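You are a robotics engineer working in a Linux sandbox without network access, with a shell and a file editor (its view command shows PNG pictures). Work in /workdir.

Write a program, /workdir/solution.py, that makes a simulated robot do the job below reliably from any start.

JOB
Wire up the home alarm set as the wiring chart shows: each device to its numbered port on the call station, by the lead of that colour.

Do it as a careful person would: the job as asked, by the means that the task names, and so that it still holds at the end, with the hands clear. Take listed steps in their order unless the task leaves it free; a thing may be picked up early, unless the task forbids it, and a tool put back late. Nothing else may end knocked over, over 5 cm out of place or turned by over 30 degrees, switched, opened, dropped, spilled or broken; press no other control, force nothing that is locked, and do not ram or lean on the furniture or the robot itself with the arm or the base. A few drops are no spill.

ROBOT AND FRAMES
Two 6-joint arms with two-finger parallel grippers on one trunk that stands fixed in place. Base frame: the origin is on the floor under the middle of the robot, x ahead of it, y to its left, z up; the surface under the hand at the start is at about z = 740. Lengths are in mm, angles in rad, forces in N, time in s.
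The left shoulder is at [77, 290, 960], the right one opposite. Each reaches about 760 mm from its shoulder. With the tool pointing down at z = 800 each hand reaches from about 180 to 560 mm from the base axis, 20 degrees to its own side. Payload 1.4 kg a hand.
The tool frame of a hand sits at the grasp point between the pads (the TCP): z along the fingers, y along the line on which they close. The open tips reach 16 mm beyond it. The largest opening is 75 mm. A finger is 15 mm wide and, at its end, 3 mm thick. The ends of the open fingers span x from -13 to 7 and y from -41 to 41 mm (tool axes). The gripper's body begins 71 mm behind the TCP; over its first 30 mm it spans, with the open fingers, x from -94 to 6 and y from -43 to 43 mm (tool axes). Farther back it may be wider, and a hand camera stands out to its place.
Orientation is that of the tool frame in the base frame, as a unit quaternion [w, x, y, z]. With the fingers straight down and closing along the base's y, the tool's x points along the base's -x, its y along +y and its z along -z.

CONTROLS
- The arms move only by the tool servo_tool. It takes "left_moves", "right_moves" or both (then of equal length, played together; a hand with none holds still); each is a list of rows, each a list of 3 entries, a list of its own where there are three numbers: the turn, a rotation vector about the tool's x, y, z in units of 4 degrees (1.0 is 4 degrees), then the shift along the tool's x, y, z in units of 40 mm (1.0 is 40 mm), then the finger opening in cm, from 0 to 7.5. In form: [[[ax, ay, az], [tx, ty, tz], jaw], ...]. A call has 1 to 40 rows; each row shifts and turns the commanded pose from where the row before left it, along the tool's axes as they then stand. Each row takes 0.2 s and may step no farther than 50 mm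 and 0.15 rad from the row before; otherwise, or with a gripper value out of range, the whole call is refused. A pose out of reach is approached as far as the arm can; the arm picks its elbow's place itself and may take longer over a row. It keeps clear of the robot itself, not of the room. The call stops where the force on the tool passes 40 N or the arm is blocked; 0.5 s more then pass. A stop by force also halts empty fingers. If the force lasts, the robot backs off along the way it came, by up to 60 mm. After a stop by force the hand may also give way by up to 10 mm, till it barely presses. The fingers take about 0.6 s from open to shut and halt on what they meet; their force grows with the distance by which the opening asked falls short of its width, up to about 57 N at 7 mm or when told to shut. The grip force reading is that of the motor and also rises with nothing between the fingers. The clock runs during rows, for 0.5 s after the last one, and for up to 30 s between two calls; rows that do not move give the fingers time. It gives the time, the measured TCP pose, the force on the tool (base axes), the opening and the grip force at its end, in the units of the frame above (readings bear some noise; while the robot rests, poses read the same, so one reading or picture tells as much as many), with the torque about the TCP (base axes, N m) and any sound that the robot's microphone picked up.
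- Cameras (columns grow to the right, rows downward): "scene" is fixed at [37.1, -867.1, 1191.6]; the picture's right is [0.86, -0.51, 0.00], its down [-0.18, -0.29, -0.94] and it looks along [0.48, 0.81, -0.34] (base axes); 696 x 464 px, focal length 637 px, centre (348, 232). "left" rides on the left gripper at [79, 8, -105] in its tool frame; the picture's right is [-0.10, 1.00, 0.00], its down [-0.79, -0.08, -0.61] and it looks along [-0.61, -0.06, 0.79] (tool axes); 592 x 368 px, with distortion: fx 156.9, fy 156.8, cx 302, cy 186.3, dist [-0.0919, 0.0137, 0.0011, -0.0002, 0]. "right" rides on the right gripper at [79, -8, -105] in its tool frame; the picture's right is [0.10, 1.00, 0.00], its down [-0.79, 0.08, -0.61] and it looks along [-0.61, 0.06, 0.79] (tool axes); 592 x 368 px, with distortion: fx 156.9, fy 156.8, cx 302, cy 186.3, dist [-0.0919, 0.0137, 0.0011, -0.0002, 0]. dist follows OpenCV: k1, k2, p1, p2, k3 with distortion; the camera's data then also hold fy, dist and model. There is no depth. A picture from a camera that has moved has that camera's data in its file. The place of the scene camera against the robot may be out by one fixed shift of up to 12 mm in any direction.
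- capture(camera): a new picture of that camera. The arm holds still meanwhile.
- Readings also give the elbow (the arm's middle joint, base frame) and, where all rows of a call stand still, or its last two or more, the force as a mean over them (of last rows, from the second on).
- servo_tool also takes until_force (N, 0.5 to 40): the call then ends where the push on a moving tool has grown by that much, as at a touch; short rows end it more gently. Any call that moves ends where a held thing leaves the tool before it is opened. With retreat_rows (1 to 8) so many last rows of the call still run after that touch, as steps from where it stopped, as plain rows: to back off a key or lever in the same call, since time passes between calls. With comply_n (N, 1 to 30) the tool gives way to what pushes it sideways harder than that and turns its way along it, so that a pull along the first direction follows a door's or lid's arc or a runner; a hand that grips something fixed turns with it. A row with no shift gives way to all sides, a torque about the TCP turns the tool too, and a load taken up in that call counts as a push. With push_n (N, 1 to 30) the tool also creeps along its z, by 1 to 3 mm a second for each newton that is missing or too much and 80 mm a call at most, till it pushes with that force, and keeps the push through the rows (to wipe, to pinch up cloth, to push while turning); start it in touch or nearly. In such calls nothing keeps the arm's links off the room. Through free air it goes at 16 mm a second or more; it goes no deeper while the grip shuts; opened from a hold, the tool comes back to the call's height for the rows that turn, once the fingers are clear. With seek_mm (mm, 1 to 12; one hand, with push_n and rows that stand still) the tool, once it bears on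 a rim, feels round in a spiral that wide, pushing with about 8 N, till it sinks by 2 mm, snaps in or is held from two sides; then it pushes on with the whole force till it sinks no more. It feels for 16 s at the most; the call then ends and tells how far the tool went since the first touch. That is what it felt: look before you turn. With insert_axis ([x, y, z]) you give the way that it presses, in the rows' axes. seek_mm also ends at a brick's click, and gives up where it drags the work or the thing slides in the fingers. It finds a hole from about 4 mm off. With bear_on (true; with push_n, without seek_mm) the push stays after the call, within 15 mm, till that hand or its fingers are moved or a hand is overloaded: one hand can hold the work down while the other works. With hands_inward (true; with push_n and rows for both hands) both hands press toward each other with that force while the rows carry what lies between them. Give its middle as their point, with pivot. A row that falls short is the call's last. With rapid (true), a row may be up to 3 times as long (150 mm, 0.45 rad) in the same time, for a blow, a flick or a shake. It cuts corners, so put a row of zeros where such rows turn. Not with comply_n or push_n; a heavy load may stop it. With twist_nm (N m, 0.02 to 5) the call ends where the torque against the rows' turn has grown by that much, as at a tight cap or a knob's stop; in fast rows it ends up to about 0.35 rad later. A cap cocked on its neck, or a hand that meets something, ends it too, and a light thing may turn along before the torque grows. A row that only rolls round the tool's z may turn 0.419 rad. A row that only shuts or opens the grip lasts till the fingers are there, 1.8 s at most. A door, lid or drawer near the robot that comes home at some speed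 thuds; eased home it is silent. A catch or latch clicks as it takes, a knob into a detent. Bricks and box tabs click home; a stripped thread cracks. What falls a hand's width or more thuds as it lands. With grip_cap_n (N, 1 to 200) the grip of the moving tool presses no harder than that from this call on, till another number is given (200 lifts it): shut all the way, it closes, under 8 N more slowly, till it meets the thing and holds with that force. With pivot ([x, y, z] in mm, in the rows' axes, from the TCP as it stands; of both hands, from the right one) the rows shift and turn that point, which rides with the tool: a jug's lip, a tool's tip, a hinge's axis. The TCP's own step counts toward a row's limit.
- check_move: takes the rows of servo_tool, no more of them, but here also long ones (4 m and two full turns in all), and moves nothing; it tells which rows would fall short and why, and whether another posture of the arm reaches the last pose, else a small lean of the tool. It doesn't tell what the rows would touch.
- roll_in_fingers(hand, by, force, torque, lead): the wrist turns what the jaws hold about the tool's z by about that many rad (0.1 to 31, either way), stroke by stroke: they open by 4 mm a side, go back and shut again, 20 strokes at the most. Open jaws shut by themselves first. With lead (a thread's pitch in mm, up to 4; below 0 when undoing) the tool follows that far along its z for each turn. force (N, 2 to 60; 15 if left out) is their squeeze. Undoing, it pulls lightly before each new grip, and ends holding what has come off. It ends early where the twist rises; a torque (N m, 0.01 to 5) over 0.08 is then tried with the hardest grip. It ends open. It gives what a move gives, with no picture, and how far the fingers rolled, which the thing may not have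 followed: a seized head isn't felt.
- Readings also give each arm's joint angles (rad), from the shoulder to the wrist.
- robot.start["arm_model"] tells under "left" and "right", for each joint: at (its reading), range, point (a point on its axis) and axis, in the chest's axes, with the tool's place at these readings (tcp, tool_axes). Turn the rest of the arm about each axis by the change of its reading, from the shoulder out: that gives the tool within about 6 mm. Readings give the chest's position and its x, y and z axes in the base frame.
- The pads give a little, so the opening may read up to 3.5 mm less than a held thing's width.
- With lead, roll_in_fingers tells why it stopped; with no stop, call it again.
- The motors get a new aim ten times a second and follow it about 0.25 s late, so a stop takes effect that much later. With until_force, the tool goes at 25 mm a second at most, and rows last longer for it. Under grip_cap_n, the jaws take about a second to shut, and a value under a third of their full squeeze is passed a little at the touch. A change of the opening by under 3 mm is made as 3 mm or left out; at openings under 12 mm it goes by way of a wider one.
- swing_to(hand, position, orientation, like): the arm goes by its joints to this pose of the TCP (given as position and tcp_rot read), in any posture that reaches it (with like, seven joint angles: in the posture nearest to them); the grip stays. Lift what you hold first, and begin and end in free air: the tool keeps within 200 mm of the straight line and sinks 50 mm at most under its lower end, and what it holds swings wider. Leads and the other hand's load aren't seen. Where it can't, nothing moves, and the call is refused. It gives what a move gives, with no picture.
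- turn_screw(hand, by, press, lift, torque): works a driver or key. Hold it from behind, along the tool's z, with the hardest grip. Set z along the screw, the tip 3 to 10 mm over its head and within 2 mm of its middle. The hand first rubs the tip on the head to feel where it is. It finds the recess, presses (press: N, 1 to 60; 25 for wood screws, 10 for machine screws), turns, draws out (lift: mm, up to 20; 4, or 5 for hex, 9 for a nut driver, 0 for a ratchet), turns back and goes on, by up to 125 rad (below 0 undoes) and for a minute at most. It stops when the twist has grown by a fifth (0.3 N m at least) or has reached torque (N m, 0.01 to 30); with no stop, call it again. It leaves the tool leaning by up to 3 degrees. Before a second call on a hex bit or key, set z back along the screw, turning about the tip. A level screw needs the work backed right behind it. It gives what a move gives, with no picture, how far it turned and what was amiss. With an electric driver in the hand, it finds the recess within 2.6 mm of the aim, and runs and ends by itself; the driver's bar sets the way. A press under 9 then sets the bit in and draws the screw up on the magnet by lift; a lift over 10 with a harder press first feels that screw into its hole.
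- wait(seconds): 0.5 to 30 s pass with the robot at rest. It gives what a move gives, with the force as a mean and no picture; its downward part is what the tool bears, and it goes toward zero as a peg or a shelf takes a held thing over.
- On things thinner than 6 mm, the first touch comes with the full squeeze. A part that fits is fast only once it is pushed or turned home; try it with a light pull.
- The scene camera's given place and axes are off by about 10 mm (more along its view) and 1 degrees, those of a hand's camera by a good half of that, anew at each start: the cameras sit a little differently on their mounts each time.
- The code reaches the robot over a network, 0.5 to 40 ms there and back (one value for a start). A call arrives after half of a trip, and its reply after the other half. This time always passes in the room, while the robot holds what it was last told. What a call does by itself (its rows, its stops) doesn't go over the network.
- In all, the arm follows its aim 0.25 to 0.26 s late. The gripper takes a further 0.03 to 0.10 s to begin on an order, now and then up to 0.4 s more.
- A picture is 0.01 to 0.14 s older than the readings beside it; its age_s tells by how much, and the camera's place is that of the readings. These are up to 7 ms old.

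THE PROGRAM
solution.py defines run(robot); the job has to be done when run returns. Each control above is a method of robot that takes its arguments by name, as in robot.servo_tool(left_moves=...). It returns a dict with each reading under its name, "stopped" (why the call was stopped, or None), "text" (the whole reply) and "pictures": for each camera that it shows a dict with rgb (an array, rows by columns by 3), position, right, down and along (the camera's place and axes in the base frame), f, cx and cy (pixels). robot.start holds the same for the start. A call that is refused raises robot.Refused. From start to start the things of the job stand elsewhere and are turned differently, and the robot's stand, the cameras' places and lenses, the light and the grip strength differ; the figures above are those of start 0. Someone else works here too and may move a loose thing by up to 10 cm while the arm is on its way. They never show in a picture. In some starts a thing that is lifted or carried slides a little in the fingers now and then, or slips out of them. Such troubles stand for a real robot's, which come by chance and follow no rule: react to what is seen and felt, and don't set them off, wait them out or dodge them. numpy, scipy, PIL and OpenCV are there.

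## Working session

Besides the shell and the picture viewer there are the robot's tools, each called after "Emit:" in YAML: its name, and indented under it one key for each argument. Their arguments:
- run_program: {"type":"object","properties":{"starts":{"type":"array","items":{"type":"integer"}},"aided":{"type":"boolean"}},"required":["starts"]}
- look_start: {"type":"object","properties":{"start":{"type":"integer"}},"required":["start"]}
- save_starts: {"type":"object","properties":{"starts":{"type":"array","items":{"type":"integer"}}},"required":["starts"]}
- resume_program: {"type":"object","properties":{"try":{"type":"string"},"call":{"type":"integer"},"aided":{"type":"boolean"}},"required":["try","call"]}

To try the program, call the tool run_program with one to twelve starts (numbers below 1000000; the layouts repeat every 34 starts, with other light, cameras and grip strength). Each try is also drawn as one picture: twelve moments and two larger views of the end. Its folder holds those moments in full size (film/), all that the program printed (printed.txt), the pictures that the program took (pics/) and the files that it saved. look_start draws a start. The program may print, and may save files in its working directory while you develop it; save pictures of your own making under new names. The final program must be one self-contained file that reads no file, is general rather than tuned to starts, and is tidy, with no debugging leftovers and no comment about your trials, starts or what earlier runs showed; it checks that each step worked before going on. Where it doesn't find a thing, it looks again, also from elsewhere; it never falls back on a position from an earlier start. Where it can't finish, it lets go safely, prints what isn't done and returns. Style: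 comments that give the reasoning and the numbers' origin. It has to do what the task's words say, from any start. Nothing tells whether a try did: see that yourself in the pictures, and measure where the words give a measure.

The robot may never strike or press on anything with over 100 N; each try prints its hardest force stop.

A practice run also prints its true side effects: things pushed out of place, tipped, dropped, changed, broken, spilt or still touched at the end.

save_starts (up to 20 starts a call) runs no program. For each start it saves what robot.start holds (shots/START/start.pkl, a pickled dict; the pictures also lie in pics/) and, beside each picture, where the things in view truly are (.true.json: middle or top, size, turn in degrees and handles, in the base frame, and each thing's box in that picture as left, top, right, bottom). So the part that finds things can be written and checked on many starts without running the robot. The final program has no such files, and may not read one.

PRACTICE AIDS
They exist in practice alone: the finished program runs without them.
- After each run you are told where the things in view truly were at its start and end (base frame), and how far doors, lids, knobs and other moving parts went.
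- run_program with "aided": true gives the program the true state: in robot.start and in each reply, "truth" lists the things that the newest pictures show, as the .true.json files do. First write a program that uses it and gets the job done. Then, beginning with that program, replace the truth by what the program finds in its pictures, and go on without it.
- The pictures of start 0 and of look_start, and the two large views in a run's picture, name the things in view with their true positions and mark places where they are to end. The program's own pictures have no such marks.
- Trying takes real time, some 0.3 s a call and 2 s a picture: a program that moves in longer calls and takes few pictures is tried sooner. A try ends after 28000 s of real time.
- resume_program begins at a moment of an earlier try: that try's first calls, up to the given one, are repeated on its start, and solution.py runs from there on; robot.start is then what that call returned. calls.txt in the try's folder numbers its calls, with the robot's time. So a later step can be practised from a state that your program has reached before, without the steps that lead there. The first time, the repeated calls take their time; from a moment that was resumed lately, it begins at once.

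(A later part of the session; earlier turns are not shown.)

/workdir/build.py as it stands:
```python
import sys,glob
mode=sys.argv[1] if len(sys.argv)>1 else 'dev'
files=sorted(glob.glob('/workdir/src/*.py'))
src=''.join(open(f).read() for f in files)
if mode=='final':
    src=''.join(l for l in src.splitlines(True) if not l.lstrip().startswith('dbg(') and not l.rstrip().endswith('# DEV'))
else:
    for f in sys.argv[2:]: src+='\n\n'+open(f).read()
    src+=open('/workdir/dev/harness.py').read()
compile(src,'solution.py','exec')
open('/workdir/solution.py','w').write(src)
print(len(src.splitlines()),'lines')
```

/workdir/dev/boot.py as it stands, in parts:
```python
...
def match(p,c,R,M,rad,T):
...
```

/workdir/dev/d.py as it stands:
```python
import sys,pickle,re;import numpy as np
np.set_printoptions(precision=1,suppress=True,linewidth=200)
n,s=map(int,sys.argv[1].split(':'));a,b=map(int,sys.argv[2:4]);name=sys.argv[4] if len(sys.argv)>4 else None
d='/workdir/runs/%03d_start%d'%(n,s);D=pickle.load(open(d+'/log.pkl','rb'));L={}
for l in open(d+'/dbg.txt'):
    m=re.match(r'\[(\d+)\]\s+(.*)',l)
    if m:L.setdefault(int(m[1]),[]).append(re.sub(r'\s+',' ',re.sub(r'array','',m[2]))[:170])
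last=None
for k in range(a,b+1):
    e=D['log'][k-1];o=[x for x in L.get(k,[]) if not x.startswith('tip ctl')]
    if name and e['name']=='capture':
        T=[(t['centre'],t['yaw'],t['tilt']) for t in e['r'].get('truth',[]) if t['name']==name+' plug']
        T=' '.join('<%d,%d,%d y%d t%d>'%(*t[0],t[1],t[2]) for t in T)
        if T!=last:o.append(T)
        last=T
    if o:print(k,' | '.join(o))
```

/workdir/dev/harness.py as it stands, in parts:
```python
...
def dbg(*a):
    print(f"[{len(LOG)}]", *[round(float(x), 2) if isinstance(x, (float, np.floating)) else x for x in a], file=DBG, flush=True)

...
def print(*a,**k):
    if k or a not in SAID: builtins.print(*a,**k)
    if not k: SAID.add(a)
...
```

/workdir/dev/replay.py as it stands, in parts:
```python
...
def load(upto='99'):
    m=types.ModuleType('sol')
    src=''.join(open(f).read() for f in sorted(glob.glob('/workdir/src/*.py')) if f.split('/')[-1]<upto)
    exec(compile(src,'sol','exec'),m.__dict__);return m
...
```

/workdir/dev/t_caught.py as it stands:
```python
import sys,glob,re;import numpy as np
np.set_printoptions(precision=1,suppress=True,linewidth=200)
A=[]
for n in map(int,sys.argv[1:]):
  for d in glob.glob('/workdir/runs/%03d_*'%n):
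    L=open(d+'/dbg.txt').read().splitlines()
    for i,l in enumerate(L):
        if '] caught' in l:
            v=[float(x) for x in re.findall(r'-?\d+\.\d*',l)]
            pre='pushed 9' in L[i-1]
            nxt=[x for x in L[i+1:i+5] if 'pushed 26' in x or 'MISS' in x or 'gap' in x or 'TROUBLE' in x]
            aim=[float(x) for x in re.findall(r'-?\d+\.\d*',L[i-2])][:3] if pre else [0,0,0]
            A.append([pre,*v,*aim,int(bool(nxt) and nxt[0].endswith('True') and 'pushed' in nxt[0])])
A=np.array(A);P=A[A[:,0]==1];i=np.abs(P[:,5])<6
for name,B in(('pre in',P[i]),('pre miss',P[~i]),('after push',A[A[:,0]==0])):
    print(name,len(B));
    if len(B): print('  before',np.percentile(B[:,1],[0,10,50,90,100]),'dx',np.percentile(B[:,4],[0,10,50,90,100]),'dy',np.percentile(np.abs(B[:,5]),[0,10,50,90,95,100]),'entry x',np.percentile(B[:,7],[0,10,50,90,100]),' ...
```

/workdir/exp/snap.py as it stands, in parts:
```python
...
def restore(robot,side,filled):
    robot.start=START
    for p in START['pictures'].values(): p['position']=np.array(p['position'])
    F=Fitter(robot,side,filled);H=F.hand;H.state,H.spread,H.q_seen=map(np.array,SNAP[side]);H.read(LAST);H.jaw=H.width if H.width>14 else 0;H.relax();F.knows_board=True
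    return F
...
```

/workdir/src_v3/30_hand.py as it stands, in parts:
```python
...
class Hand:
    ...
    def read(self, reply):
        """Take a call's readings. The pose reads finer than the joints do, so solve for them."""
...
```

Emit:
run_program:
  starts: [0,1,2,3,5,6,7,9,11,12,13,14]
  aided: true

```text
start 0: the program ran to its end; ended at 439 s after 296 calls; force stops 1, the hardest at 40 N; side effects: none; picture: runs/026_start0/film.png
truly, at the start (base frame, mm): green lead middle [483.0, 311.0, 743.0]; green plug middle [567.0, 359.0, 746.0], turned -57.0 degrees; red lead middle [293.0, 310.0, 742.0]; red plug middle [402.0, 301.0, 746.0], turned -109.0 degrees; red plug middle [385.0, 251.0, 746.0], turned -109.0 degrees; yellow lead middle [296.0, -213.0, 742.0]; yellow plug middle [405.0, -217.0, 746.0], turned -105.0 degrees; yellow plug middle [391.0, -267.0, 746.0], turned -105.0 degrees; blue lead middle [517.0, -450.0, 743.0]; blue plug middle [618.0, -407.0, 746.0], turned -81.0 degrees; blue plug middle [626.0, -458.0, 746.0], turned -81.0 degrees
truly, at the end (base frame, mm): green lead middle [389.0, 128.0, 767.0]; green plug middle [463.0, 22.0, 774.0], turned -91.0 degrees; green plug middle [463.0, 238.0, 774.0], turned -89.0 degrees; red lead middle [367.0, 108.0, 759.0]; red plug middle [463.0, 66.0, 774.0], turned -91.0 degrees; red plug middle [463.0, 150.0, 774.0], turned -90.0 degrees; yellow lead middle [366.0, -101.0, 759.0]; yellow plug middle [463.0, -138.0, 774.0], turned -90.0 degrees; yellow plug middle [463.0, -66.0, 774.0], turned -89.0 degrees; blue lead middle [384.0, -123.0, 766.0]; blue plug middle [463.0, -225.0, 774.0], turned -91.0 degrees; blue plug middle [463.0, -22.0, 774.0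], turned -90.0 degrees; medicine cup middle [370.0, -540.0, 760.0], turned -90.0 degrees; mist baffle middle [475.0, -530.0, 754.0], turned -90.0 degrees; air filter middle [395.0, -640.0, 754.0], turned -90.0 degrees; chestnut bar middle [495.0, 680.0, 748.0], turned -2.0 degrees
the fingers missed the blue plug; trying again
All eight plugs are home.

start 1: the program ran to its end; ended at 634 s after 397 calls; force stops 0; side effects: none; picture: runs/026_start1/film.png
truly, at the start (base frame, mm): green lead middle [632.0, 530.0, 743.0]; green plug middle [739.0, 549.0, 746.0], turned -94.0 degrees; green plug middle [735.0, 497.0, 746.0], turned -94.0 degrees; red lead middle [319.0, 417.0, 740.0]; red plug middle [426.0, 441.0, 746.0], turned -91.0 degrees; red plug middle [425.0, 389.0, 746.0], turned -91.0 degrees; yellow lead middle [365.0, -239.0, 743.0]; yellow plug middle [461.0, -187.0, 746.0], turned -75.0 degrees; yellow plug middle [474.0, -237.0, 746.0], turned -75.0 degrees; blue lead middle [512.0, -260.0, 743.0]; blue plug middle [620.0, -272.0, 746.0], turned -110.0 degrees; blue plug middle [602.0, -321.0, 746.0], turned -110.0 degrees
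truly, at the end (base frame, mm): green lead middle [438.0, 230.0, 766.0]; green plug middle [513.0, 122.0, 774.0], turned -91.0 degrees; green plug middle [513.0, 338.0, 774.0], turned -90.0 degrees; red lead middle [417.0, 207.0, 759.0]; red plug middle [513.0, 166.0, 774.0], turned -91.0 degrees; red plug middle [513.0, 250.0, 774.0], turned -90.0 degrees; yellow lead middle [416.0, -2.0, 759.0]; yellow plug middle [513.0, -38.0, 774.0], turned -90.0 degrees; yellow plug middle [513.0, 34.0, 774.0], turned -90.0 degrees; blue lead middle [438.0, -23.0, 765.0]; blue plug middle [513.0, -125.0, 774.0], turned -90.0 degrees; blue plug middle [513.0, 78.0, 774.0], turned -90.0 degrees; medicine cup middle [420.0, -440.0, 760.0], turned -90.0 degrees; air filter middle [445.0, -540.0, 754.0], turned -90.0 degrees; mist baffle middle [525.0, -430.0, 754.0], turned -90.0 degrees
All eight plugs are home.

start 2: the program ran to its end; ended at 458 s after 310 calls; force stops 0; side effects: none; picture: runs/026_start2/film.png
truly, at the start (base frame, mm): green lead middle [514.0, 317.0, 743.0]; green plug middle [618.0, 349.0, 746.0], turned -86.0 degrees; green plug middle [621.0, 297.0, 746.0], turned -86.0 degrees; red lead middle [372.0, 275.0, 743.0]; red plug middle [472.0, 318.0, 746.0], turned -80.0 degrees; red plug middle [481.0, 267.0, 746.0], turned -80.0 degrees; yellow lead middle [392.0, -420.0, 743.0]; yellow plug middle [485.0, -364.0, 746.0], turned -73.0 degrees; yellow plug middle [500.0, -414.0, 746.0], turned -73.0 degrees; blue lead middle [546.0, -480.0, 743.0]; blue plug middle [654.0, -493.0, 746.0], turned -111.0 degrees; blue plug middle [635.0, -541.0, 746.0], turned -111.0 degrees; chestnut bar middle [495.0, 630.0, 748.0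], turned -2.0 degrees
truly, at the end (base frame, mm): green lead middle [385.0, 80.0, 766.0]; green plug middle [463.0, -28.0, 774.0], turned -90.0 degrees; green plug middle [463.0, 188.0, 774.0], turned -90.0 degrees; red lead middle [367.0, 58.0, 759.0]; red plug middle [463.0, 16.0, 774.0], turned -90.0 degrees; red plug middle [463.0, 100.0, 774.0], turned -90.0 degrees; yellow lead middle [366.0, -153.0, 759.0]; yellow plug middle [463.0, -188.0, 774.0], turned -90.0 degrees; yellow plug middle [463.0, -116.0, 774.0], turned -90.0 degrees; blue lead middle [384.0, -173.0, 766.0]; blue plug middle [463.0, -275.0, 774.0], turned -90.0 degrees; blue plug middle [463.0, -72.0, 774.0], turned -90.0 degrees; medicine cup middle [370.0, -590.0, 760.0], turned -90.0 degrees; mist baffle middle [475.0, -580.0, 754.0], turned -90.0 degrees; air filter middle [395.0, -690.0, 754.0], turned -90.0 degrees; chestnut bar middle [495.0, 630.0, 748.0], turned -2.0 degrees
All eight plugs are home.

start 3: the program ran to its end; ended at 472 s after 300 calls; force stops 0; side effects: none; picture: runs/026_start3/film.png
truly, at the start (base frame, mm): green lead middle [577.0, 469.0, 743.0]; green plug middle [684.0, 451.0, 746.0], turned -114.0 degrees; green plug middle [663.0, 403.0, 746.0], turned -114.0 degrees; red lead middle [319.0, 317.0, 743.0]; red plug middle [426.0, 295.0, 746.0], turned -116.0 degrees; red plug middle [404.0, 248.0, 746.0], turned -116.0 degrees; yellow lead middle [293.0, -188.0, 742.0]; yellow plug middle [402.0, -186.0, 746.0], turned -103.0 degrees; yellow plug middle [391.0, -236.0, 746.0], turned -103.0 degrees; blue lead middle [501.0, -300.0, 743.0]; blue plug middle [613.0, -311.0, 746.0], turned -126.0 degrees; blue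 plug middle [583.0, -353.0, 746.0], turned -126.0 degrees; medicine cup middle [370.0, -540.0, 760.0], turned -90.0 degrees; air filter middle [395.0, -640.0, 754.0], turned -90.0 degrees; mist baffle middle [475.0, -530.0, 754.0], turned -90.0 degrees
truly, at the end (base frame, mm): green lead middle [386.0, 131.0, 766.0]; green plug middle [463.0, 22.0, 774.0], turned -91.0 degrees; green plug middle [463.0, 238.0, 774.0], turned -90.0 degrees; red lead middle [367.0, 108.0, 759.0]; red plug middle [463.0, 66.0, 774.0], turned -90.0 degrees; red plug middle [463.0, 150.0, 774.0], turned -90.0 degrees; yellow lead middle [366.0, -98.0, 759.0]; yellow plug middle [463.0, -138.0, 774.0], turned -90.0 degrees; yellow plug middle [463.0, -66.0, 774.0], turned -90.0 degrees; blue lead middle [390.0, -121.0, 763.0]; blue plug middle [463.0, -225.0, 774.0], turned -90.0 degrees; blue plug middle [463.0, -22.0, 774.0], turned -90.0 degrees; medicine cup middle [370.0, -540.0, 760.0], turned -90.0 degrees; mist baffle middle [475.0, -530.0, 754.0], turned -90.0 degrees; air filter middle [395.0, -640.0, 754.0], turned -90.0 degrees; chestnut bar middle [495.0, 680.0, 748.0], turned -2.0 degrees
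All eight plugs are home.

start 5: the program ran to its end; ended at 439 s after 283 calls; force stops 0; side effects: none; picture: runs/026_start5/film.png
truly, at the start (base frame, mm): green lead middle [520.0, 483.0, 743.0]; green plug middle [626.0, 510.0, 746.0], turned -89.0 degrees; green plug middle [626.0, 458.0, 746.0], turned -89.0 degrees; red lead middle [307.0, 366.0, 738.0]; red plug middle [415.0, 361.0, 746.0], turned -106.0 degrees; red plug middle [401.0, 311.0, 746.0], turned -106.0 degrees; yellow lead middle [383.0, -176.0, 743.0]; yellow plug middle [489.0, -201.0, 746.0], turned -117.0 degrees; yellow plug middle [465.0, -247.0, 746.0], turned -117.0 degrees; blue lead middle [667.0, -216.0, 743.0]; blue plug middle [775.0, -227.0, 746.0], turned -110.0 degrees; blue plug middle [758.0, -276.0, 746.0], turned -110.0 degrees; medicine cup middle [420.0, -440.0, 760.0], turned -90.0 degrees; air filter middle [445.0, -540.0, 754.0], turned -90.0 degrees; mist baffle middle [525.0, -430.0, 754.0], turned -90.0 degrees; nebuliser middle [495.0, -760.0, 781.0], turned -90.0 degrees
truly, at the end (base frame, mm): green lead middle [437.0, 230.0, 766.0]; green plug middle [513.0, 122.0, 774.0], turned -90.0 degrees; green plug middle [513.0, 338.0, 774.0], turned -90.0 degrees; red lead middle [418.0, 207.0, 759.0]; red plug middle [513.0, 166.0, 774.0], turned -90.0 degrees; red plug middle [513.0, 250.0, 774.0], turned -90.0 degrees; yellow lead middle [416.0, -3.0, 759.0]; yellow plug middle [513.0, -38.0, 774.0], turned -90.0 degrees; yellow plug middle [513.0, 34.0, 774.0], turned -90.0 degrees; blue lead middle [434.0, -23.0, 766.0]; blue plug middle [513.0, -125.0, 774.0], turned -90.0 degrees; blue plug middle [513.0, 78.0, 774.0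], turned -90.0 degrees; medicine cup middle [420.0, -440.0, 760.0], turned -90.0 degrees; air filter middle [445.0, -540.0, 754.0], turned -90.0 degrees; mist baffle middle [525.0, -430.0, 754.0], turned -90.0 degrees
All eight plugs are home.

start 6: the program ran to its end; ended at 456 s after 313 calls; force stops 1, the hardest at 40 N; side effects: none; picture: runs/026_start6/film.png
truly, at the start (base frame, mm): green lead middle [478.0, 435.0, 743.0]; green plug middle [585.0, 455.0, 746.0], turned -94.0 degrees; green plug middle [582.0, 403.0, 746.0], turned -94.0 degrees; red lead middle [299.0, 335.0, 742.0]; red plug middle [408.0, 346.0, 746.0], turned -98.0 degrees; red plug middle [401.0, 295.0, 746.0], turned -98.0 degrees; yellow lead middle [254.0, -273.0, 738.0]; yellow plug middle [360.0, -249.0, 746.0], turned -91.0 degrees; yellow plug middle [359.0, -301.0, 746.0], turned -91.0 degrees; blue lead middle [516.0, -317.0, 743.0]; blue plug middle [624.0, -340.0, 746.0], turned -120.0 degrees; blue plug middle [598.0, -385.0, 746.0], turned -120.0 degrees
truly, at the end (base frame, mm): green lead middle [385.0, 130.0, 767.0]; green plug middle [463.0, 22.0, 774.0], turned -91.0 degrees; green plug middle [463.0, 238.0, 774.0], turned -90.0 degrees; red lead middle [367.0, 109.0, 759.0]; red plug middle [463.0, 66.0, 774.0], turned -91.0 degrees; red plug middle [463.0, 150.0, 774.0], turned -90.0 degrees; yellow lead middle [366.0, -102.0, 759.0]; yellow plug middle [463.0, -138.0, 774.0], turned -90.0 degrees; yellow plug middle [463.0, -66.0, 774.0], turned -89.0 degrees; blue lead middle [385.0, -123.0, 766.0]; blue plug middle [463.0, -225.0, 774.0], turned -90.0 degrees; blue plug middle [463.0, -22.0, 774.0], turned -89.0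 degrees; medicine cup middle [370.0, -540.0, 760.0], turned -90.0 degrees; mist baffle middle [475.0, -530.0, 754.0], turned -90.0 degrees; air filter middle [395.0, -640.0, 754.0], turned -90.0 degrees; chestnut bar middle [495.0, 680.0, 748.0], turned -2.0 degrees
the fingers missed the blue plug; trying again
All eight plugs are home.

start 7: the program ran to its end; ended at 527 s after 355 calls; force stops 0; side effects: none; picture: runs/026_start7/film.png
truly, at the start (base frame, mm): green lead middle [681.0, 454.0, 743.0]; green plug middle [789.0, 440.0, 746.0], turned -112.0 degrees; green plug middle [770.0, 391.0, 746.0], turned -112.0 degrees; red lead middle [340.0, 390.0, 742.0]; red plug middle [442.0, 429.0, 746.0], turned -83.0 degrees; red plug middle [448.0, 377.0, 746.0], turned -83.0 degrees; yellow lead middle [335.0, -145.0, 742.0]; yellow plug middle [444.0, -144.0, 746.0], turned -103.0 degrees; yellow plug middle [432.0, -195.0, 746.0], turned -103.0 degrees; blue lead middle [498.0, -333.0, 743.0]; blue plug middle [605.0, -353.0, 746.0], turned -115.0 degrees; blue plug middle [583.0, -401.0, 746.0], turned -115.0 degrees; medicine cup middle [420.0, -490.0, 760.0], turned -90.0 degrees; air filter middle [445.0, -590.0, 754.0], turned -90.0 degrees; mist baffle middle [525.0, -480.0, 754.0], turned -90.0 degrees
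truly, at the end (base frame, mm): green lead middle [437.0, 180.0, 767.0]; green plug middle [513.0, 72.0, 774.0], turned -90.0 degrees; green plug middle [513.0, 288.0, 774.0], turned -90.0 degrees; red lead middle [418.0, 159.0, 758.0]; red plug middle [513.0, 116.0, 774.0], turned -90.0 degrees; red plug middle [513.0, 200.0, 774.0], turned -90.0 degrees; yellow lead middle [416.0, -51.0, 759.0]; yellow plug middle [513.0, -88.0, 774.0], turned -90.0 degrees; yellow plug middle [513.0, -16.0, 774.0], turned -90.0 degrees; blue lead middle [436.0, -73.0, 766.0]; blue plug middle [513.0, -175.0, 774.0], turned -91.0 degrees; blue plug middle [513.0, 28.0, 774.0], turned -90.0 degrees; medicine cup middle [420.0, -490.0, 760.0], turned -90.0 degrees; mist baffle middle [525.0, -480.0, 754.0], turned -90.0 degrees; air filter middle [445.0, -590.0, 754.0], turned -90.0 degrees
the plug does not go into the port 1 socket; trying again
All eight plugs are home.

start 9: the program ran to its end; ended at 522 s after 322 calls; force stops 0; side effects: none; picture: runs/026_start9/film.png
truly, at the start (base frame, mm): green lead middle [487.0, 282.0, 743.0]; green plug middle [588.0, 323.0, 746.0], turned -82.0 degrees; green plug middle [595.0, 271.0, 746.0], turned -82.0 degrees; red lead middle [320.0, 171.0, 743.0]; red plug middle [427.0, 191.0, 746.0], turned -93.0 degrees; red plug middle [424.0, 140.0, 746.0], turned -93.0 degrees; yellow lead middle [371.0, -454.0, 743.0]; yellow plug middle [471.0, -411.0, 746.0], turned -81.0 degrees; yellow plug middle [479.0, -462.0, 746.0], turned -81.0 degrees; blue lead middle [634.0, -515.0, 743.0]; blue plug middle [700.0, -429.0, 746.0], turned -52.0 degrees; blue plug middle [732.0, -470.0, 746.0], turned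 -52.0 degrees; medicine cup middle [370.0, -640.0, 760.0], turned -90.0 degrees; chestnut bar middle [495.0, 580.0, 748.0], turned -2.0 degrees; mist baffle middle [475.0, -630.0, 754.0], turned -90.0 degrees; air filter middle [395.0, -740.0, 754.0], turned -90.0 degrees
truly, at the end (base frame, mm): green lead middle [385.0, 31.0, 767.0]; green plug middle [463.0, -78.0, 774.0], turned -91.0 degrees; green plug middle [463.0, 138.0, 774.0], turned -90.0 degrees; red lead middle [367.0, 9.0, 759.0]; red plug middle [463.0, -34.0, 774.0], turned -90.0 degrees; red plug middle [463.0, 50.0, 774.0], turned -90.0 degrees; yellow lead middle [366.0, -202.0, 759.0]; yellow plug middle [463.0, -238.0, 774.0], turned -90.0 degrees; yellow plug middle [463.0, -166.0, 774.0], turned -90.0 degrees; blue lead middle [385.0, -223.0, 766.0]; blue plug middle [463.0, -325.0, 774.0], turned -90.0 degrees; blue plug middle [463.0, -122.0, 774.0], turned -89.0 degrees; medicine cup middle [370.0, -640.0, 760.0], turned -90.0 degrees; chestnut bar middle [495.0, 580.0, 748.0], turned -2.0 degrees; mist baffle middle [475.0, -630.0, 754.0], turned -90.0 degrees; air filter middle [395.0, -740.0, 754.0], turned -90.0 degrees
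All eight plugs are home.

start 11: the program ran to its end; ended at 436 s after 293 calls; force stops 0; side effects: none; picture: runs/026_start11/film.png
truly, at the start (base frame, mm): green lead middle [378.0, 456.0, 743.0]; green plug middle [487.0, 461.0, 746.0], turned -101.0 degrees; green plug middle [477.0, 410.0, 746.0], turned -101.0 degrees; red lead middle [364.0, 342.0, 743.0]; red plug middle [471.0, 367.0, 746.0], turned -91.0 degrees; red plug middle [470.0, 315.0, 746.0], turned -91.0 degrees; yellow lead middle [307.0, -307.0, 743.0]; yellow plug middle [413.0, -285.0, 746.0], turned -93.0 degrees; yellow plug middle [412.0, -340.0, 746.0], turned -93.0 degrees; blue lead middle [437.0, -349.0, 743.0]; blue plug middle [535.0, -302.0, 746.0], turned -79.0 degrees; blue plug middle [545.0, -353.0, 746.0], turned -78.0 degrees; wiring chart middle [711.0, -44.0, 873.0], turned -92.0 degrees
truly, at the end (base frame, mm): green lead middle [384.0, 130.0, 766.0]; green plug middle [463.0, 22.0, 774.0], turned -90.0 degrees; green plug middle [463.0, 238.0, 774.0], turned -90.0 degrees; red lead middle [384.0, 75.0, 757.0]; red plug middle [463.0, 150.0, 774.0], turned -89.0 degrees; red plug middle [463.0, 66.0, 774.0], turned -90.0 degrees; yellow lead middle [366.0, -101.0, 759.0]; yellow plug middle [463.0, -138.0, 774.0], turned -90.0 degrees; yellow plug middle [463.0, -66.0, 774.0], turned -90.0 degrees; blue lead middle [386.0, -123.0, 766.0]; blue plug middle [463.0, -225.0, 774.0], turned -90.0 degrees; blue plug middle [463.0, -22.0, 774.0], turned -90.0 degrees; medicine cup middle [370.0, -540.0, 760.0], turned -90.0 degrees; mist baffle middle [475.0, -530.0, 754.0], turned -90.0 degrees; air filter middle [395.0, -640.0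, 754.0], turned -90.0 degrees; chestnut bar middle [495.0, 680.0, 748.0], turned -2.0 degrees
All eight plugs are home.

start 12: the program ran to its end; ended at 488 s after 313 calls; force stops 0; side effects: none; picture: runs/026_start12/film.png
truly, at the start (base frame, mm): green lead middle [460.0, 355.0, 743.0]; green plug middle [562.0, 391.0, 746.0], turned -84.0 degrees; green plug middle [567.0, 340.0, 746.0], turned -84.0 degrees; red lead middle [322.0, 321.0, 743.0]; red plug middle [426.0, 290.0, 746.0], turned -121.0 degrees; red plug middle [400.0, 246.0, 746.0], turned -121.0 degrees; yellow lead middle [315.0, -297.0, 743.0]; yellow plug middle [418.0, -260.0, 746.0], turned -84.0 degrees; yellow plug middle [423.0, -311.0, 746.0], turned -84.0 degrees; blue lead middle [611.0, -321.0, 743.0]; blue plug middle [719.0, -314.0, 746.0], turned -100.0 degrees; blue plug middle [710.0, -365.0, 746.0], turned -100.0 degrees; medicine cup middle [370.0, -540.0, 760.0], turned -90.0 degrees; air filter middle [395.0, -640.0, 754.0], turned -90.0 degrees; mist baffle middle [475.0, -530.0, 754.0], turned -90.0 degrees
truly, at the end (base frame, mm): green lead middle [387.0, 131.0, 766.0]; green plug middle [463.0, 22.0, 774.0], turned -91.0 degrees; green plug middle [463.0, 238.0, 774.0], turned -90.0 degrees; red lead middle [367.0, 109.0, 758.0]; red plug middle [463.0, 66.0, 774.0], turned -90.0 degrees; red plug middle [463.0, 150.0, 774.0], turned -91.0 degrees; yellow lead middle [366.0, -102.0, 758.0]; yellow plug middle [463.0, -138.0, 774.0], turned -90.0 degrees; yellow plug middle [463.0, -66.0, 774.0], turned -90.0 degrees; blue lead middle [384.0, -123.0, 766.0]; blue plug middle [463.0, -225.0, 774.0], turned -90.0 degrees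; blue plug middle [463.0, -22.0, 774.0], turned -90.0 degrees; medicine cup middle [370.0, -540.0, 760.0], turned -90.0 degrees; mist baffle middle [475.0, -530.0, 754.0], turned -90.0 degrees; air filter middle [395.0, -640.0, 754.0], turned -90.0 degrees; chestnut bar middle [495.0, 680.0, 748.0], turned -2.0 degrees
All eight plugs are home.

start 13: the program ran to its end; ended at 418 s after 284 calls; force stops 0; side effects: none; picture: runs/026_start13/film.png
truly, at the start (base frame, mm): green lead middle [597.0, 399.0, 743.0]; green plug middle [694.0, 449.0, 746.0], turned -76.0 degrees; green plug middle [706.0, 398.0, 746.0], turned -76.0 degrees; red lead middle [360.0, 330.0, 743.0]; red plug middle [431.0, 413.0, 746.0], turned -54.0 degrees; red plug middle [461.0, 371.0, 746.0], turned -54.0 degrees; yellow lead middle [360.0, -291.0, 743.0]; yellow plug middle [466.0, -268.0, 746.0], turned -91.0 degrees; yellow plug middle [465.0, -319.0, 746.0], turned -91.0 degrees; blue lead middle [439.0, -357.0, 743.0]; blue plug middle [547.0, -342.0, 746.0], turned -96.0 degrees; blue plug middle [541.0, -394.0, 746.0], turned -96.0 degrees; medicine cup middle [420.0, -490.0, 760.0], turned -90.0 degrees; air filter middle [445.0, -590.0, 754.0], turned -90.0 degrees; mist baffle middle [525.0, -480.0, 754.0], turned -90.0 degrees
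truly, at the end (base frame, mm): green lead middle [436.0, 181.0, 766.0]; green plug middle [513.0, 72.0, 774.0], turned -91.0 degrees; green plug middle [513.0, 288.0, 774.0], turned -90.0 degrees; red lead middle [417.0, 159.0, 759.0]; red plug middle [513.0, 116.0, 774.0], turned -90.0 degrees; red plug middle [513.0, 200.0, 774.0], turned -90.0 degrees; yellow lead middle [416.0, -52.0, 759.0]; yellow plug middle [513.0, -88.0, 774.0], turned -90.0 degrees; yellow plug middle [513.0, -16.0, 774.0], turned -90.0 degrees; blue lead middle [436.0, -73.0, 765.0]; blue plug middle [513.0, -175.0, 774.0], turned -90.0 degrees; blue plug middle [513.0, 28.0, 774.0], turned -90.0 degrees; medicine cup middle [420.0, -490.0, 760.0], turned -90.0 degrees; mist baffle middle [525.0, -480.0, 754.0], turned -90.0 degrees; air filter middle [445.0, -590.0, 754.0], turned -90.0 degrees
All eight plugs are home.

start 14: the program ran to its end; ended at 506 s after 334 calls; force stops 2, the hardest at 40 N; side effects: none; picture: runs/026_start14/film.png
truly, at the start (base frame, mm): green lead middle [498.0, 411.0, 743.0]; red lead middle [293.0, 192.0, 742.0]; red plug middle [378.0, 260.0, 746.0], turned -65.0 degrees; red plug middle [400.0, 213.0, 746.0], turned -65.0 degrees; yellow lead middle [313.0, -326.0, 743.0]; yellow plug middle [399.0, -260.0, 746.0], turned -66.0 degrees; yellow plug middle [420.0, -307.0, 746.0], turned -66.0 degrees; blue lead middle [599.0, -353.0, 743.0]; blue plug middle [699.0, -310.0, 746.0], turned -81.0 degrees; blue plug middle [707.0, -362.0, 746.0], turned -81.0 degrees; chestnut bar middle [495.0, 680.0, 748.0], turned -2.0 degrees; wiring chart middle [704.0, -68.0, 873.0], turned -89.0 degrees
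truly, at the end (base frame, mm): green lead middle [387.0, 130.0, 767.0]; green plug middle [463.0, 22.0, 774.0], turned -90.0 degrees; green plug middle [463.0, 238.0, 774.0], turned -90.0 degrees; red lead middle [367.0, 106.0, 759.0]; red plug middle [463.0, 66.0, 774.0], turned -90.0 degrees; red plug middle [463.0, 150.0, 774.0], turned -90.0 degrees; yellow lead middle [366.0, -102.0, 759.0]; yellow plug middle [463.0, -138.0, 774.0], turned -90.0 degrees; yellow plug middle [463.0, -66.0, 774.0], turned -90.0 degrees; blue lead middle [388.0, -123.0, 764.0]; blue plug middle [462.0, -225.0, 774.0], turned -90.0 degrees; blue plug middle [463.0, -22.0, 774.0], turned -90.0 degrees; medicine cup middle [370.0, -540.0, 760.0], turned -90.0 degrees; mist baffle middle [475.0, -530.0, 754.0], turned -90.0 degrees; air filter middle [395.0, -640.0, 754.0], turned -90.0 degrees; chestnut bar middle [495.0, 680.0, 748.0], turned -2.0 degrees
truly, parts that move: red mailer right inner wall turns from 90 (shut) to 0 (open) degrees: 0 at the start, 0 to 0 on the way, 0 at the end
the fingers missed the green plug; trying again
All eight plugs are home.
```

```bash
cd /workdir && python dev/sum.py 26; python dev/t_caught.py 26; for s in 0 6 14; do grep -B4 "fingers missed" runs/026_start$s/dbg.txt | cut -c1-170; done
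```

```text
0: S S 67:tow g S S 163:stop(blocked) S S 199:tow b 218:stop(force) 218:<the fingers missed the blue plug> S S (296 calls)
1: 31:no 33:no 44:stop(blocked) S S 90:tow g 129:stop(blocked) 129:no 131:stop(blocked) 131:no S 169:no 171:no 177:gap4.3/0.79 S S 225:tow y S 267:tow b 300:no 302:no 308:gap5.9/0.97 S S 350:gap3.8/0.84 355:no 357:no (397 calls)
2: 13:handy 0 21 S 42:tow r S 84:tow g S S S S 224:tow b S S (310 calls)
3: 31:stop(blocked) 31:no 33:stop(blocked) 33:no 39:gap4.9/0.93 44:no S S 82:tow g S S S S 212:tow b S S 286:gap0.0/0.58 (300 calls)
5: S S 63:gap0.6/0.55 67:tow g S 105:gap2.3/0.54 S S S 199:tow b S S 269:gap0.5/0.54 271:gap0.0/0.57 (283 calls)
6: S S 71:tow g S S S S 218:tow b S 264:stop(force) 264:<the fingers missed the blue plug> S (313 calls)
7: S 57:MISS 69:MISS 77:MISS 78:<the plug does not go into the port 1 socket> 86:gap3.0/-0.0 88:gap3.0/-0.0 S 119:tow g S S S S 253:tow b S 318:MISS S (355 calls)
9: S S 71:tow g 104:no S S 171:no 173:no 179:gap4.8/0.96 184:no S S 222:tow b S 285:no 287:no 293:gap4.3/0.99 S (322 calls)
11: 13:handy 1 30 S S S S S 161:tow y S 205:tow b S S (293 calls)
12: S S 67:tow g S S S S 197:tow b S S 266:gap4.2/0.94 271:no 273:no (313 calls)
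13: S S 69:tow g S S S S S S (284 calls)
14: S S 73:tow g 92:stop(force) 92:<the fingers missed the green plug> S S S S 220:tow b 239:stop(force) 254:no 256:no 262:gap7.1/0.99 S 299:MISS S (334 calls)
ctl mean [-0.5 -0.  -0.4] sd [1.1 1.  1.1] max [3.9 3.  4.1]
down mean [-0.2 -0.1  3. ] sd [1.2 1.  0.7] bad 1 of 126
pre in 96
  before [3.8 5.  6.7 8.4 9.8] dx [-3.8 -0.8  0.1  0.4  0.9] dy [0.4 0.7 1.  1.9 2.1 3.5] entry x [-1.8 -0.3  1.3  2.8  4.5] snap 0.91
pre miss 5
  before [2.5 3.  4.1 4.2 4.2] dx [-2.5 -2.1 -0.7 -0.2 -0.1] dy [ 7.5 10.  13.7 14.1 14.1 14.1] entry x [1.7 1.9 3.2 3.3 3.3] snap 0.0
after push 23
  before [ 7.4  9.1 10.6 12.  14.3] dx [-1.1 -0.9  0.1  0.4  0.6] dy [0.4 0.8 2.1 2.9 3.  3.2] entry x [0. 0. 0. 0. 0.] snap 0.13
[212] handy 0 30.0
[214] hover 4 [(array([0.4, 1. ]), 0, 1.0)]
[217] down [-2.2 -1.4  3.2] [-4.7  1.4 12. ]
[218]   ! servo_tool stopped in row 1 (right hand): the force on the tool passed its limit at 40 N (the readings are from after the stop); the commanded pose is now the m
[218] TROUBLE the fingers missed the blue plug
[258] handy 0 30.0
[260] hover 0 [(array([ 1.2, -1.5]), -1, 0.94)]
[263] down [-0.9 -0.8  3.2] [-5.   3.6 10.9]
[264]   ! servo_tool stopped in row 1 (right hand): the force on the tool passed its limit at 40 N (the readings are from after the stop); the commanded pose is now the m
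[264] TROUBLE the fingers missed the blue plug
[86] handy 0 30.0
[88] hover 11 [(array([0.9, 0.3]), -1, 0.87)]
[91] down [ 0.1 -1.3  2.1] [-8.  -1.3 11.6]
[92]   ! servo_tool stopped in row 1 (left hand): the force on the tool passed its limit at 40 N (the readings are from after the stop); the commanded pose is now the mea
[92] TROUBLE the fingers missed the green plug
```

```bash
cd /workdir && python - <<'E'
import pickle,numpy as np,glob,re
np.set_printoptions(precision=2,suppress=True,linewidth=200)
R=[]
for d in glob.glob('/workdir/runs/02[56]_*'):
    D=pickle.load(open(d+'/log.pkl','rb'))
    for l in open(d+'/dbg.txt'):
        m=re.match(r'\[(\d+)\] down',l)
        if m:
            k=int(m[1]);e=D['log'][k-1];s='left' if 'left_moves' in e['kw'] else 'right';r=e['r'];n=D['log'][k]['r']
            st=2*bool(n.get('stopped'))+bool(r['stopped'])
            v=[float(x) for x in re.findall(r'-?\d+\.\d*',l)]
            R.append([st,r[s+'_joint angles'][3],r[s+'_force'][2],v[2],*r[s+'_joint angles'][4:6],n[s+'_force'][2]])
R=np.array(R)
print(D['start']['arm_model']['left']['range'])
for lo,hi in((0,1.6),(1.6,2),(2,2.3),(2.3,2.5),(2.5,2.6),(2.6,2.7),(2.7,3.2)):
    B=R[(R[:,1]>=lo)&(R[:,1]<hi)]
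    if len(B):print(lo,hi,len(B),'stops',(B[:,0]>0).sum(),'fz',np.percentile(B[:,2],[10,50,90]),'z',B[:,3].mean().round(1),'fz after',np.percentile(B[:,6],[10,50,90]))
print(R[R[:,0]>0])
D=pickle.load(open('/workdir/runs/026_start0/log.pkl','rb'))
for k in (217,218): r=D['log'][k-1]['r'];print(r['right_position'],r['right_force'],r['right_grip_width'],r['right_joint angles'],r['time'])
E
python dev/d.py 26:7 44 100 red
```

```text
[[-2.58309, 3.01942], [-1.53589, 2.05949], [0.0, 0.0], [0.03491, 3.05433], [-1.53589, 1.53589], [0.03491, 3.10669], [-2.05949, 2.05949]]
0 1.6 29 stops 0 fz [2.82 5.1  6.  ] z 3.6 fz after [2.44 5.2  6.82]
1.6 2 17 stops 0 fz [4.02 5.2  5.9 ] z 3.1 fz after [3.36 6.1  7.28]
2 2.3 38 stops 0 fz [3.84 5.75 7.33] z 3.1 fz after [3.5  4.7  8.15]
2.3 2.5 52 stops 0 fz [5.24 7.35 9.58] z 2.8 fz after [3.4 4.9 6.8]
2.5 2.6 42 stops 2 fz [ 6.7   8.15 11.56] z 2.8 fz after [3.2  4.7  6.49]
2.6 2.7 22 stops 3 fz [ 3.49  8.9  10.98] z 2.7 fz after [0.48 4.2  6.58]
2.7 3.2 7 stops 0 fz [ 7.7  12.   16.18] z 2.7 fz after [3.96 5.   6.72]
[[ 2.    2.59 12.    3.2  -0.56  1.95 -0.5 ]
 [ 2.    2.5  10.9   3.2  -0.53  1.96 -0.1 ]
 [ 2.    2.63 11.6   2.1  -0.76  1.45 -0.8 ]
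 [ 1.    2.6  -1.2   5.4  -0.64  1.83  0.  ]
 [ 1.    2.65  3.4   2.3  -0.68  1.86  0.3 ]]
[391.1, -293.1, 746.5] [-4.7, 1.4, 12.0] 29.8 [0.162, 0.459, 0.0, 2.592, -0.559, 1.951, 0.37] 321.3
[393.4, -293.0, 746.6] [0.2, 0.9, -0.5] 22.6 [0.164, 0.466, 0.0, 2.594, -0.579, 1.955, 0.37] 322.0
45 held [ 12.1 -0. -11.2] -0.93 10.5 | <437,417,748 y-29 t91> <513,200,774 y-90 t89>
48 <473,118,777 y-90 t92> <513,200,774 y-90 t90>
50 tip [-15. -0.5 3. ] 10.5 14 | <481,116,780 y-90 t92> <513,200,774 y-90 t90>
52 tip [-10.2 -1.4 2.3] 10.5 14 | <485,115,779 y-90 t92> <513,200,774 y-90 t90>
54 tip [-5.5 -0.5 1. ] 10.5 14 | AIMED port 1 [-5.5 -0.5 1. ] | <490,116,778 y-90 t92> <513,200,774 y-90 t90>
55 tip [ 3.3 0.9 -1. ] [-4.3 1.4 2.3]
56 pushed 9 9 [ 3.7 1. -0.6] [-5.6 1.1 1.2] True
57 caught [ 3.7 1. -0.6] [-0.1 13.7 -2.5] | MISS [ 3.6 14.6 -3. ]
60 tip [-10.5 1. 0.9] 10.5 15 | <485,117,778 y-90 t91> <513,200,774 y-90 t90>
62 tip [-3.6 -0.3 6.6] 10.5 14 | <492,116,783 y-90 t92> <513,200,774 y-90 t90>
64 tip [-3.7 0.1 6.3] 10.5 14
66 tip [-5.1 0.7 4.2] 10.5 15 | AIMED port 1 [-5.1 0.7 4.2] | <491,117,781 y-90 t91> <513,200,774 y-90 t90>
67 tip [3.3 0.5 2. ] [-6. 1. 1.6]
68 pushed 9 9 [4.1 0.8 1.6] [-5.6 1.2 3.2] True
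69 caught [4.1 0.8 1.6] [-0.3 14. -2.6] | MISS [ 3.8 14.8 -1. ]
72 tip [-6.2 -0.2 1.6] 10.5 15 | <490,116,778 y-90 t92> <513,200,774 y-90 t90>
74 tip [-6.9 -0. -1.3] 10.5 15 | AIMED port 1 [-6.9 -0. -1.3] | <489,116,775 y-90 t91> <513,200,774 y-90 t90>
75 tip [ 3.2 1. -1.6] [-5.2 0.8 0.7]
76 pushed 9 9 [ 4.2 0.6 -1.1] [-5.9 1.7 0.3] True
77 caught [ 4.2 0.6 -1.1] [-0.7 13.7 -2.6] | MISS [ 3.6 14.3 -3.7]
78 TROUBLE the plug does not go into the port 1 socket
86 gap port 1 [-3. -0. 0.] -0.0 9 | <441,410,746 y-23 t90> <513,200,774 y-90 t90>
88 gap port 1 [-3. -0. 0.] -0.0 13
90 survey red 1 [(([-85., 358.]), 68, 1.01, 47)] | handy 0 30.0
92 hover 0 [(([0.4, 1.5]), 0, 1.0)]
95 down [-0.9 -0.5 2.4] [-6.5 -1. 4.8]
97 held [ 12.7 -0. -10.9] -0.17 10.5 | <442,411,746 y-22 t90> <513,200,774 y-90 t90>
100 <475,115,774 y-90 t91> <513,200,774 y-90 t90>
```

```bash
cd /workdir && python dev/t_aim.py 25 26 2>&1 | tail -8; python dev/snap.py 26:0 217; cat > exp/g1.py <<'E'
def run(robot):
    F=restore.__call__
    import copy
    def show(t,r): dbg(t,r['stopped'] and r['stopped'][:60],r['right_position'],r['right_force'],r['right_ft_torque'],r['right_grip_width'])
    Z=[[0,0,0],[0,0,0]]
    show('still',robot.servo_tool(right_moves=[Z+[3.0]]*4))
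    show('still',robot.servo_tool(right_moves=[Z+[3.0]]*4))
    for i in range(3):
        show('shut',robot.servo_tool(right_moves=[Z+[0]]*4))
        show('open',robot.servo_tool(right_moves=[Z+[3.0]]*4))
E
python build.py dev exp/snap.py exp/g1.py
```

```text
 9  31 smoke  nosnap est  -3.4 -0.2  3.2 | true   0   0   4 yaw   0 tilt 91 z [-3. 10.] held  9.8 -11.1
 9  58 port 1 nosnap est  -4.4  0.3  2.5 | true  -5   0   3 yaw   0 tilt 91 z [-4. 10.] held 12.6 -11.6
 9 100 door   nosnap est  -4.2 -0.4  2.5 | true  -4   0   3 yaw   0 tilt 90 z [-3. 10.] held 12.8 -10.8
 9 129 port 2 nosnap est  -2.8  0.0  2.1 | true  -2   0   3 yaw   0 tilt 91 z [-4. 10.] held 11.4 -11.0
 9 167 gas    nosnap est  -4.6  0.2  1.7 | true  -5  -0   2 yaw   0 tilt 91 z [-5.  9.] held 11.9 -11.1
 9 209 port 4 nosnap est  -3.7 -0.1  3.1 | true   0   0   3 yaw  -1 tilt 90 z [-4. 11.] held 10.6 -10.8
 9 252 help   nosnap est  -5.0 -0.1  1.6 | true  -3  -0   1 yaw   0 tilt 90 z [-5.  8.] held  9.6 -10.9
 9 281 port 3 nosnap est  -4.3  0.2  1.3 | true  -2   0   1 yaw   0 tilt 90 z [-6.  9.] held 10.5 -11.3
1256 lines
```

Emit:
resume_program:
  try: "026_start0"
  call: 217
  aided: true

```text
start 0: the program ran to its end; ended at 333 s after 8 calls; force stops 0; side effects: none; picture: runs/027_start0/film.png
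truly, at the start (base frame, mm): green lead middle [483.0, 311.0, 743.0]; green plug middle [567.0, 359.0, 746.0], turned -57.0 degrees; red lead middle [293.0, 310.0, 742.0]; red plug middle [402.0, 301.0, 746.0], turned -109.0 degrees; red plug middle [385.0, 251.0, 746.0], turned -109.0 degrees; yellow lead middle [296.0, -213.0, 742.0]; yellow plug middle [405.0, -217.0, 746.0], turned -105.0 degrees; yellow plug middle [391.0, -267.0, 746.0], turned -105.0 degrees; blue lead middle [517.0, -450.0, 743.0]; blue plug middle [618.0, -407.0, 746.0], turned -81.0 degrees; blue plug middle [626.0, -458.0, 746.0], turned -81.0 degrees
truly, at the end (base frame, mm): green lead middle [389.0, 128.0, 767.0]; green plug middle [463.0, 22.0, 774.0], turned -91.0 degrees; red lead middle [367.0, 108.0, 759.0]; red plug middle [463.0, 66.0, 774.0], turned -91.0 degrees; red plug middle [463.0, 150.0, 774.0], turned -90.0 degrees; yellow lead middle [366.0, -101.0, 759.0]; yellow plug middle [463.0, -138.0, 774.0], turned -90.0 degrees; yellow plug middle [463.0, -66.0, 774.0], turned -89.0 degrees; blue lead middle [308.0, -304.0, 743.0]; blue plug middle [409.0, -297.0, 746.0], turned -112.0 degrees; blue plug middle [402.0, -381.0, 746.0], turned -120.0 degrees; medicine cup middle [370.0, -540.0, 760.0], turned -90.0 degrees; mist baffle middle [475.0, -530.0, 754.0], turned -90.0 degrees; air filter middle [395.0, -640.0, 754.0], turned -90.0 degrees; wiring chart middle [732.0, -122.0, 873.0], turned -83.0 degrees; chestnut bar middle [495.0, 680.0, 748.0], turned -2.0 degrees
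```

```bash
cd /workdir && cut -c1-200 runs/027_start0/dbg.txt
```

```text
[1] still None [391.0, -293.0, 746.5] [-4.5, 2.1, 11.4] [0.16, -0.03, 0.02] 29.8
[2] still None [391.0, -293.0, 746.5] [-5.3, 0.8, 11.5] [0.18, -0.04, 0.04] 29.8
[3] shut None [393.6, -292.6, 746.3] [-3.4, 0.7, 7.7] [0.04, 0.07, -0.02] 10.2
[4] open None [395.3, -290.8, 746.5] [-3.4, 0.6, 7.6] [-0.05, 0.05, -0.04] 30.1
[5] shut None [394.3, -293.1, 746.2] [-3.0, 0.8, 7.9] [0.01, 0.02, -0.02] 10.5
[6] open None [395.6, -290.7, 746.3] [-2.4, 0.4, 6.9] [-0.06, 0.07, -0.09] 29.4
[7] shut None [395.0, -292.8, 746.1] [-1.7, 0.1, 5.9] [-0.03, 0.08, -0.01] 10.5
[8] open None [396.3, -290.4, 746.2] [-3.2, 1.0, 5.2] [-0.05, -0.02, -0.11] 29.4
[8] cpu 0
```

```bash
cd /workdir && cat > dev/t_aim2.py <<'E'
import sys,glob,re,pickle;import numpy as np
np.set_printoptions(precision=1,suppress=True,linewidth=200)
SOCK={"door": 238.0, "smoke": 150.0, "port 1": 66.0, "port 2": 22.0,"port 3": -22.0, "port 4": -66.0, "gas": -137.8, "help": -224.6}
A=[]
for n in map(int,sys.argv[1:]):
  for d in sorted(glob.glob('/workdir/runs/%03d_*'%n)):
    D=pickle.load(open(d+'/log.pkl','rb'));L=open(d+'/dbg.txt').read().splitlines()
    fin=[t for e in D['log'][-30:] for t in e.get('r',{}).get('truth',[]) if t['name']=='yellow plug' and t['centre'][2]>770]
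    fx=fin[-1]['centre'][0]+12;fy=50*round((min(t['centre'][1] for t in fin)+138)/50);fx=475 if fx<500 else 525
    for i,l in enumerate(L):
        m=re.match(r'\[(\d+)\] AIMED (.*) \[(.*)\]',l)
        if not m:continue
        k=int(m[1]);est=np.array(m[3].split(),float)
        T=[t for t in D['log'][k-1]['r']['truth'] if 'plug' in t['name'] and abs(t['centre'][1]-fy-SOCK[m[2]])<9 and t['centre'][2]>765]
        if not T:continue
        t=T[0];c=np.array(t['centre'])-[fx-26,fy+SOCK[m[2]],774];miss=any('MISS' in x for x in L[i+1:i+5])
        a=[float(x) for x in re.findall(r'-?\d+\.\d*',L[i+1])][:3]
        pushes=[x for x in L[i+1:i+8] if 'pushed 26' in x]
        A.append([miss,*(c-est),*c[1:],t['tilt']-90,(t['yaw']+180)%180-90,*a,bool(pushes) and pushes[0].endswith('True')])
A=np.array(A,float);ok=A[A[:,0]==0]
print('n',len(A),'cols: miss, err xyz, true y z, tilt, yaw, entry est xyz, snap')
for p in (0,5,25,50,75,95,100):print(p,np.percentile(ok,p,axis=0))
print(A[A[:,0]==1]);print('no snap');print(ok[ok[:,-1]==0][:,1:-1])
E
python dev/t_aim2.py 25 26
```

```text
n 153 cols: miss, err xyz, true y z, tilt, yaw, entry est xyz, snap
0 [ 0.  -3.7 -1.1 -1.7 -1.4  0.  -8.  -1.  -1.8 -2.6 -3.   0. ]
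5 [ 0.  -1.7 -0.7 -0.4 -1.2  1.   0.  -1.  -0.8 -1.4 -2.1  0. ]
25 [ 0.   0.3 -0.4  0.  -1.   2.   0.   0.   0.5 -0.3 -1.1  1. ]
50 [ 0.   1.  -0.2  0.2  0.   2.   0.   0.   1.3  0.  -0.7  1. ]
75 [ 0.   2.2  0.1  0.6  0.   3.   1.   0.   2.2  0.3 -0.3  1. ]
95 [0.  3.7 0.4 1.3 1.  3.  1.  1.  3.3 0.9 0.3 1. ]
100 [0.  4.6 0.8 2.5 1.  6.  2.  2.  4.5 2.8 1.2 1. ]
[[ 1.  -1.5  0.2  1.5  1.   4.  -1.   0.   2.9  0.2 -0.8  0. ]
 [ 1.  -1.4  0.1  1.5 -1.   7.   0.   0.   0.9 -0.6  2.3  0. ]
 [ 1.   0.2 -0.9 -0.1 -0.4  1.   1.   1.   2.4  0.3 -0.6  0. ]
 [ 1.   0.4 -0.1 -0.3 -2.   1.   1.   0.   2.3 -1.9 -0.5  0. ]
 [ 1.  -3.5  0.5  3.   0.   4.   2.   0.   3.3  0.9 -1.   0. ]
 [ 1.  -2.9  0.3  2.8  1.   7.   1.   0.   3.3  0.5  2.   0. ]
 [ 1.  -3.1  0.   2.3  0.   1.   1.   0.   3.2  1.  -1.6  0. ]
 [ 1.  -0.6  0.6  0.9  1.   2.   1.   0.   1.7 -1.1 -2.   0. ]]
no snap
[[-0.4  0.3  0.7  0.   3.   0.   0.   2.6  0.  -0.2]
 [ 0.7  0.   0.3  0.   2.   1.   0.   1.4 -0.5 -1.1]
 [ 0.4  0.2  0.2  1.   2.   2.  -1.   2.7  0.3 -1.2]
 [-0.2 -0.1  1.   1.   3.  -8.   2.   3.3  1.8  1. ]
 [-1.3  0.2  2.2  1.   1.  -1.   0.   3.6  0.7 -2. ]
 [-0.3 -0.4 -0.4  0.6  1.   0.  -1.   2.1  0.6  0.3]
 [ 1.3 -0.1  0.2 -1.   2.   1.   0.   1.1  0.6 -0.3]
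 [ 1.1  0.1  0.2  0.   2.   1.   0.   1.   1.2 -1.1]
 [ 1.6  0.1 -0.1  0.   2.   1.  -1.   1.2 -0.1 -0.5]
 [ 2.   0.4  0.3 -1.   2.   1.   0.   1.   0.  -1.1]
 [-0.3  0.1  0.3 -1.   2.   1.   0.   3.1  0.3 -0.8]
 [-0.5 -0.4  0.5 -1.4  2.   0.   0.   2.2 -0.2 -0.7]
 [-0.6 -0.8  1.2 -0.4  3.   1.   1.   1.9 -0.1 -0. ]
 [ 2.4 -0.6  0.6  0.   3.   0.   0.   1.1  0.2 -0.5]
 [ 0.2  0.4  0.5  0.   3.   0.   0.   1.9  0.4 -0.8]
 [-0.4 -0.4  0.3 -0.2  2.   1.   0.   2.6 -0.  -0.3]
 [ 2.3 -0.2 -0.3  0.   1.   0.   0.   0.5 -0.1 -0.5]]
```

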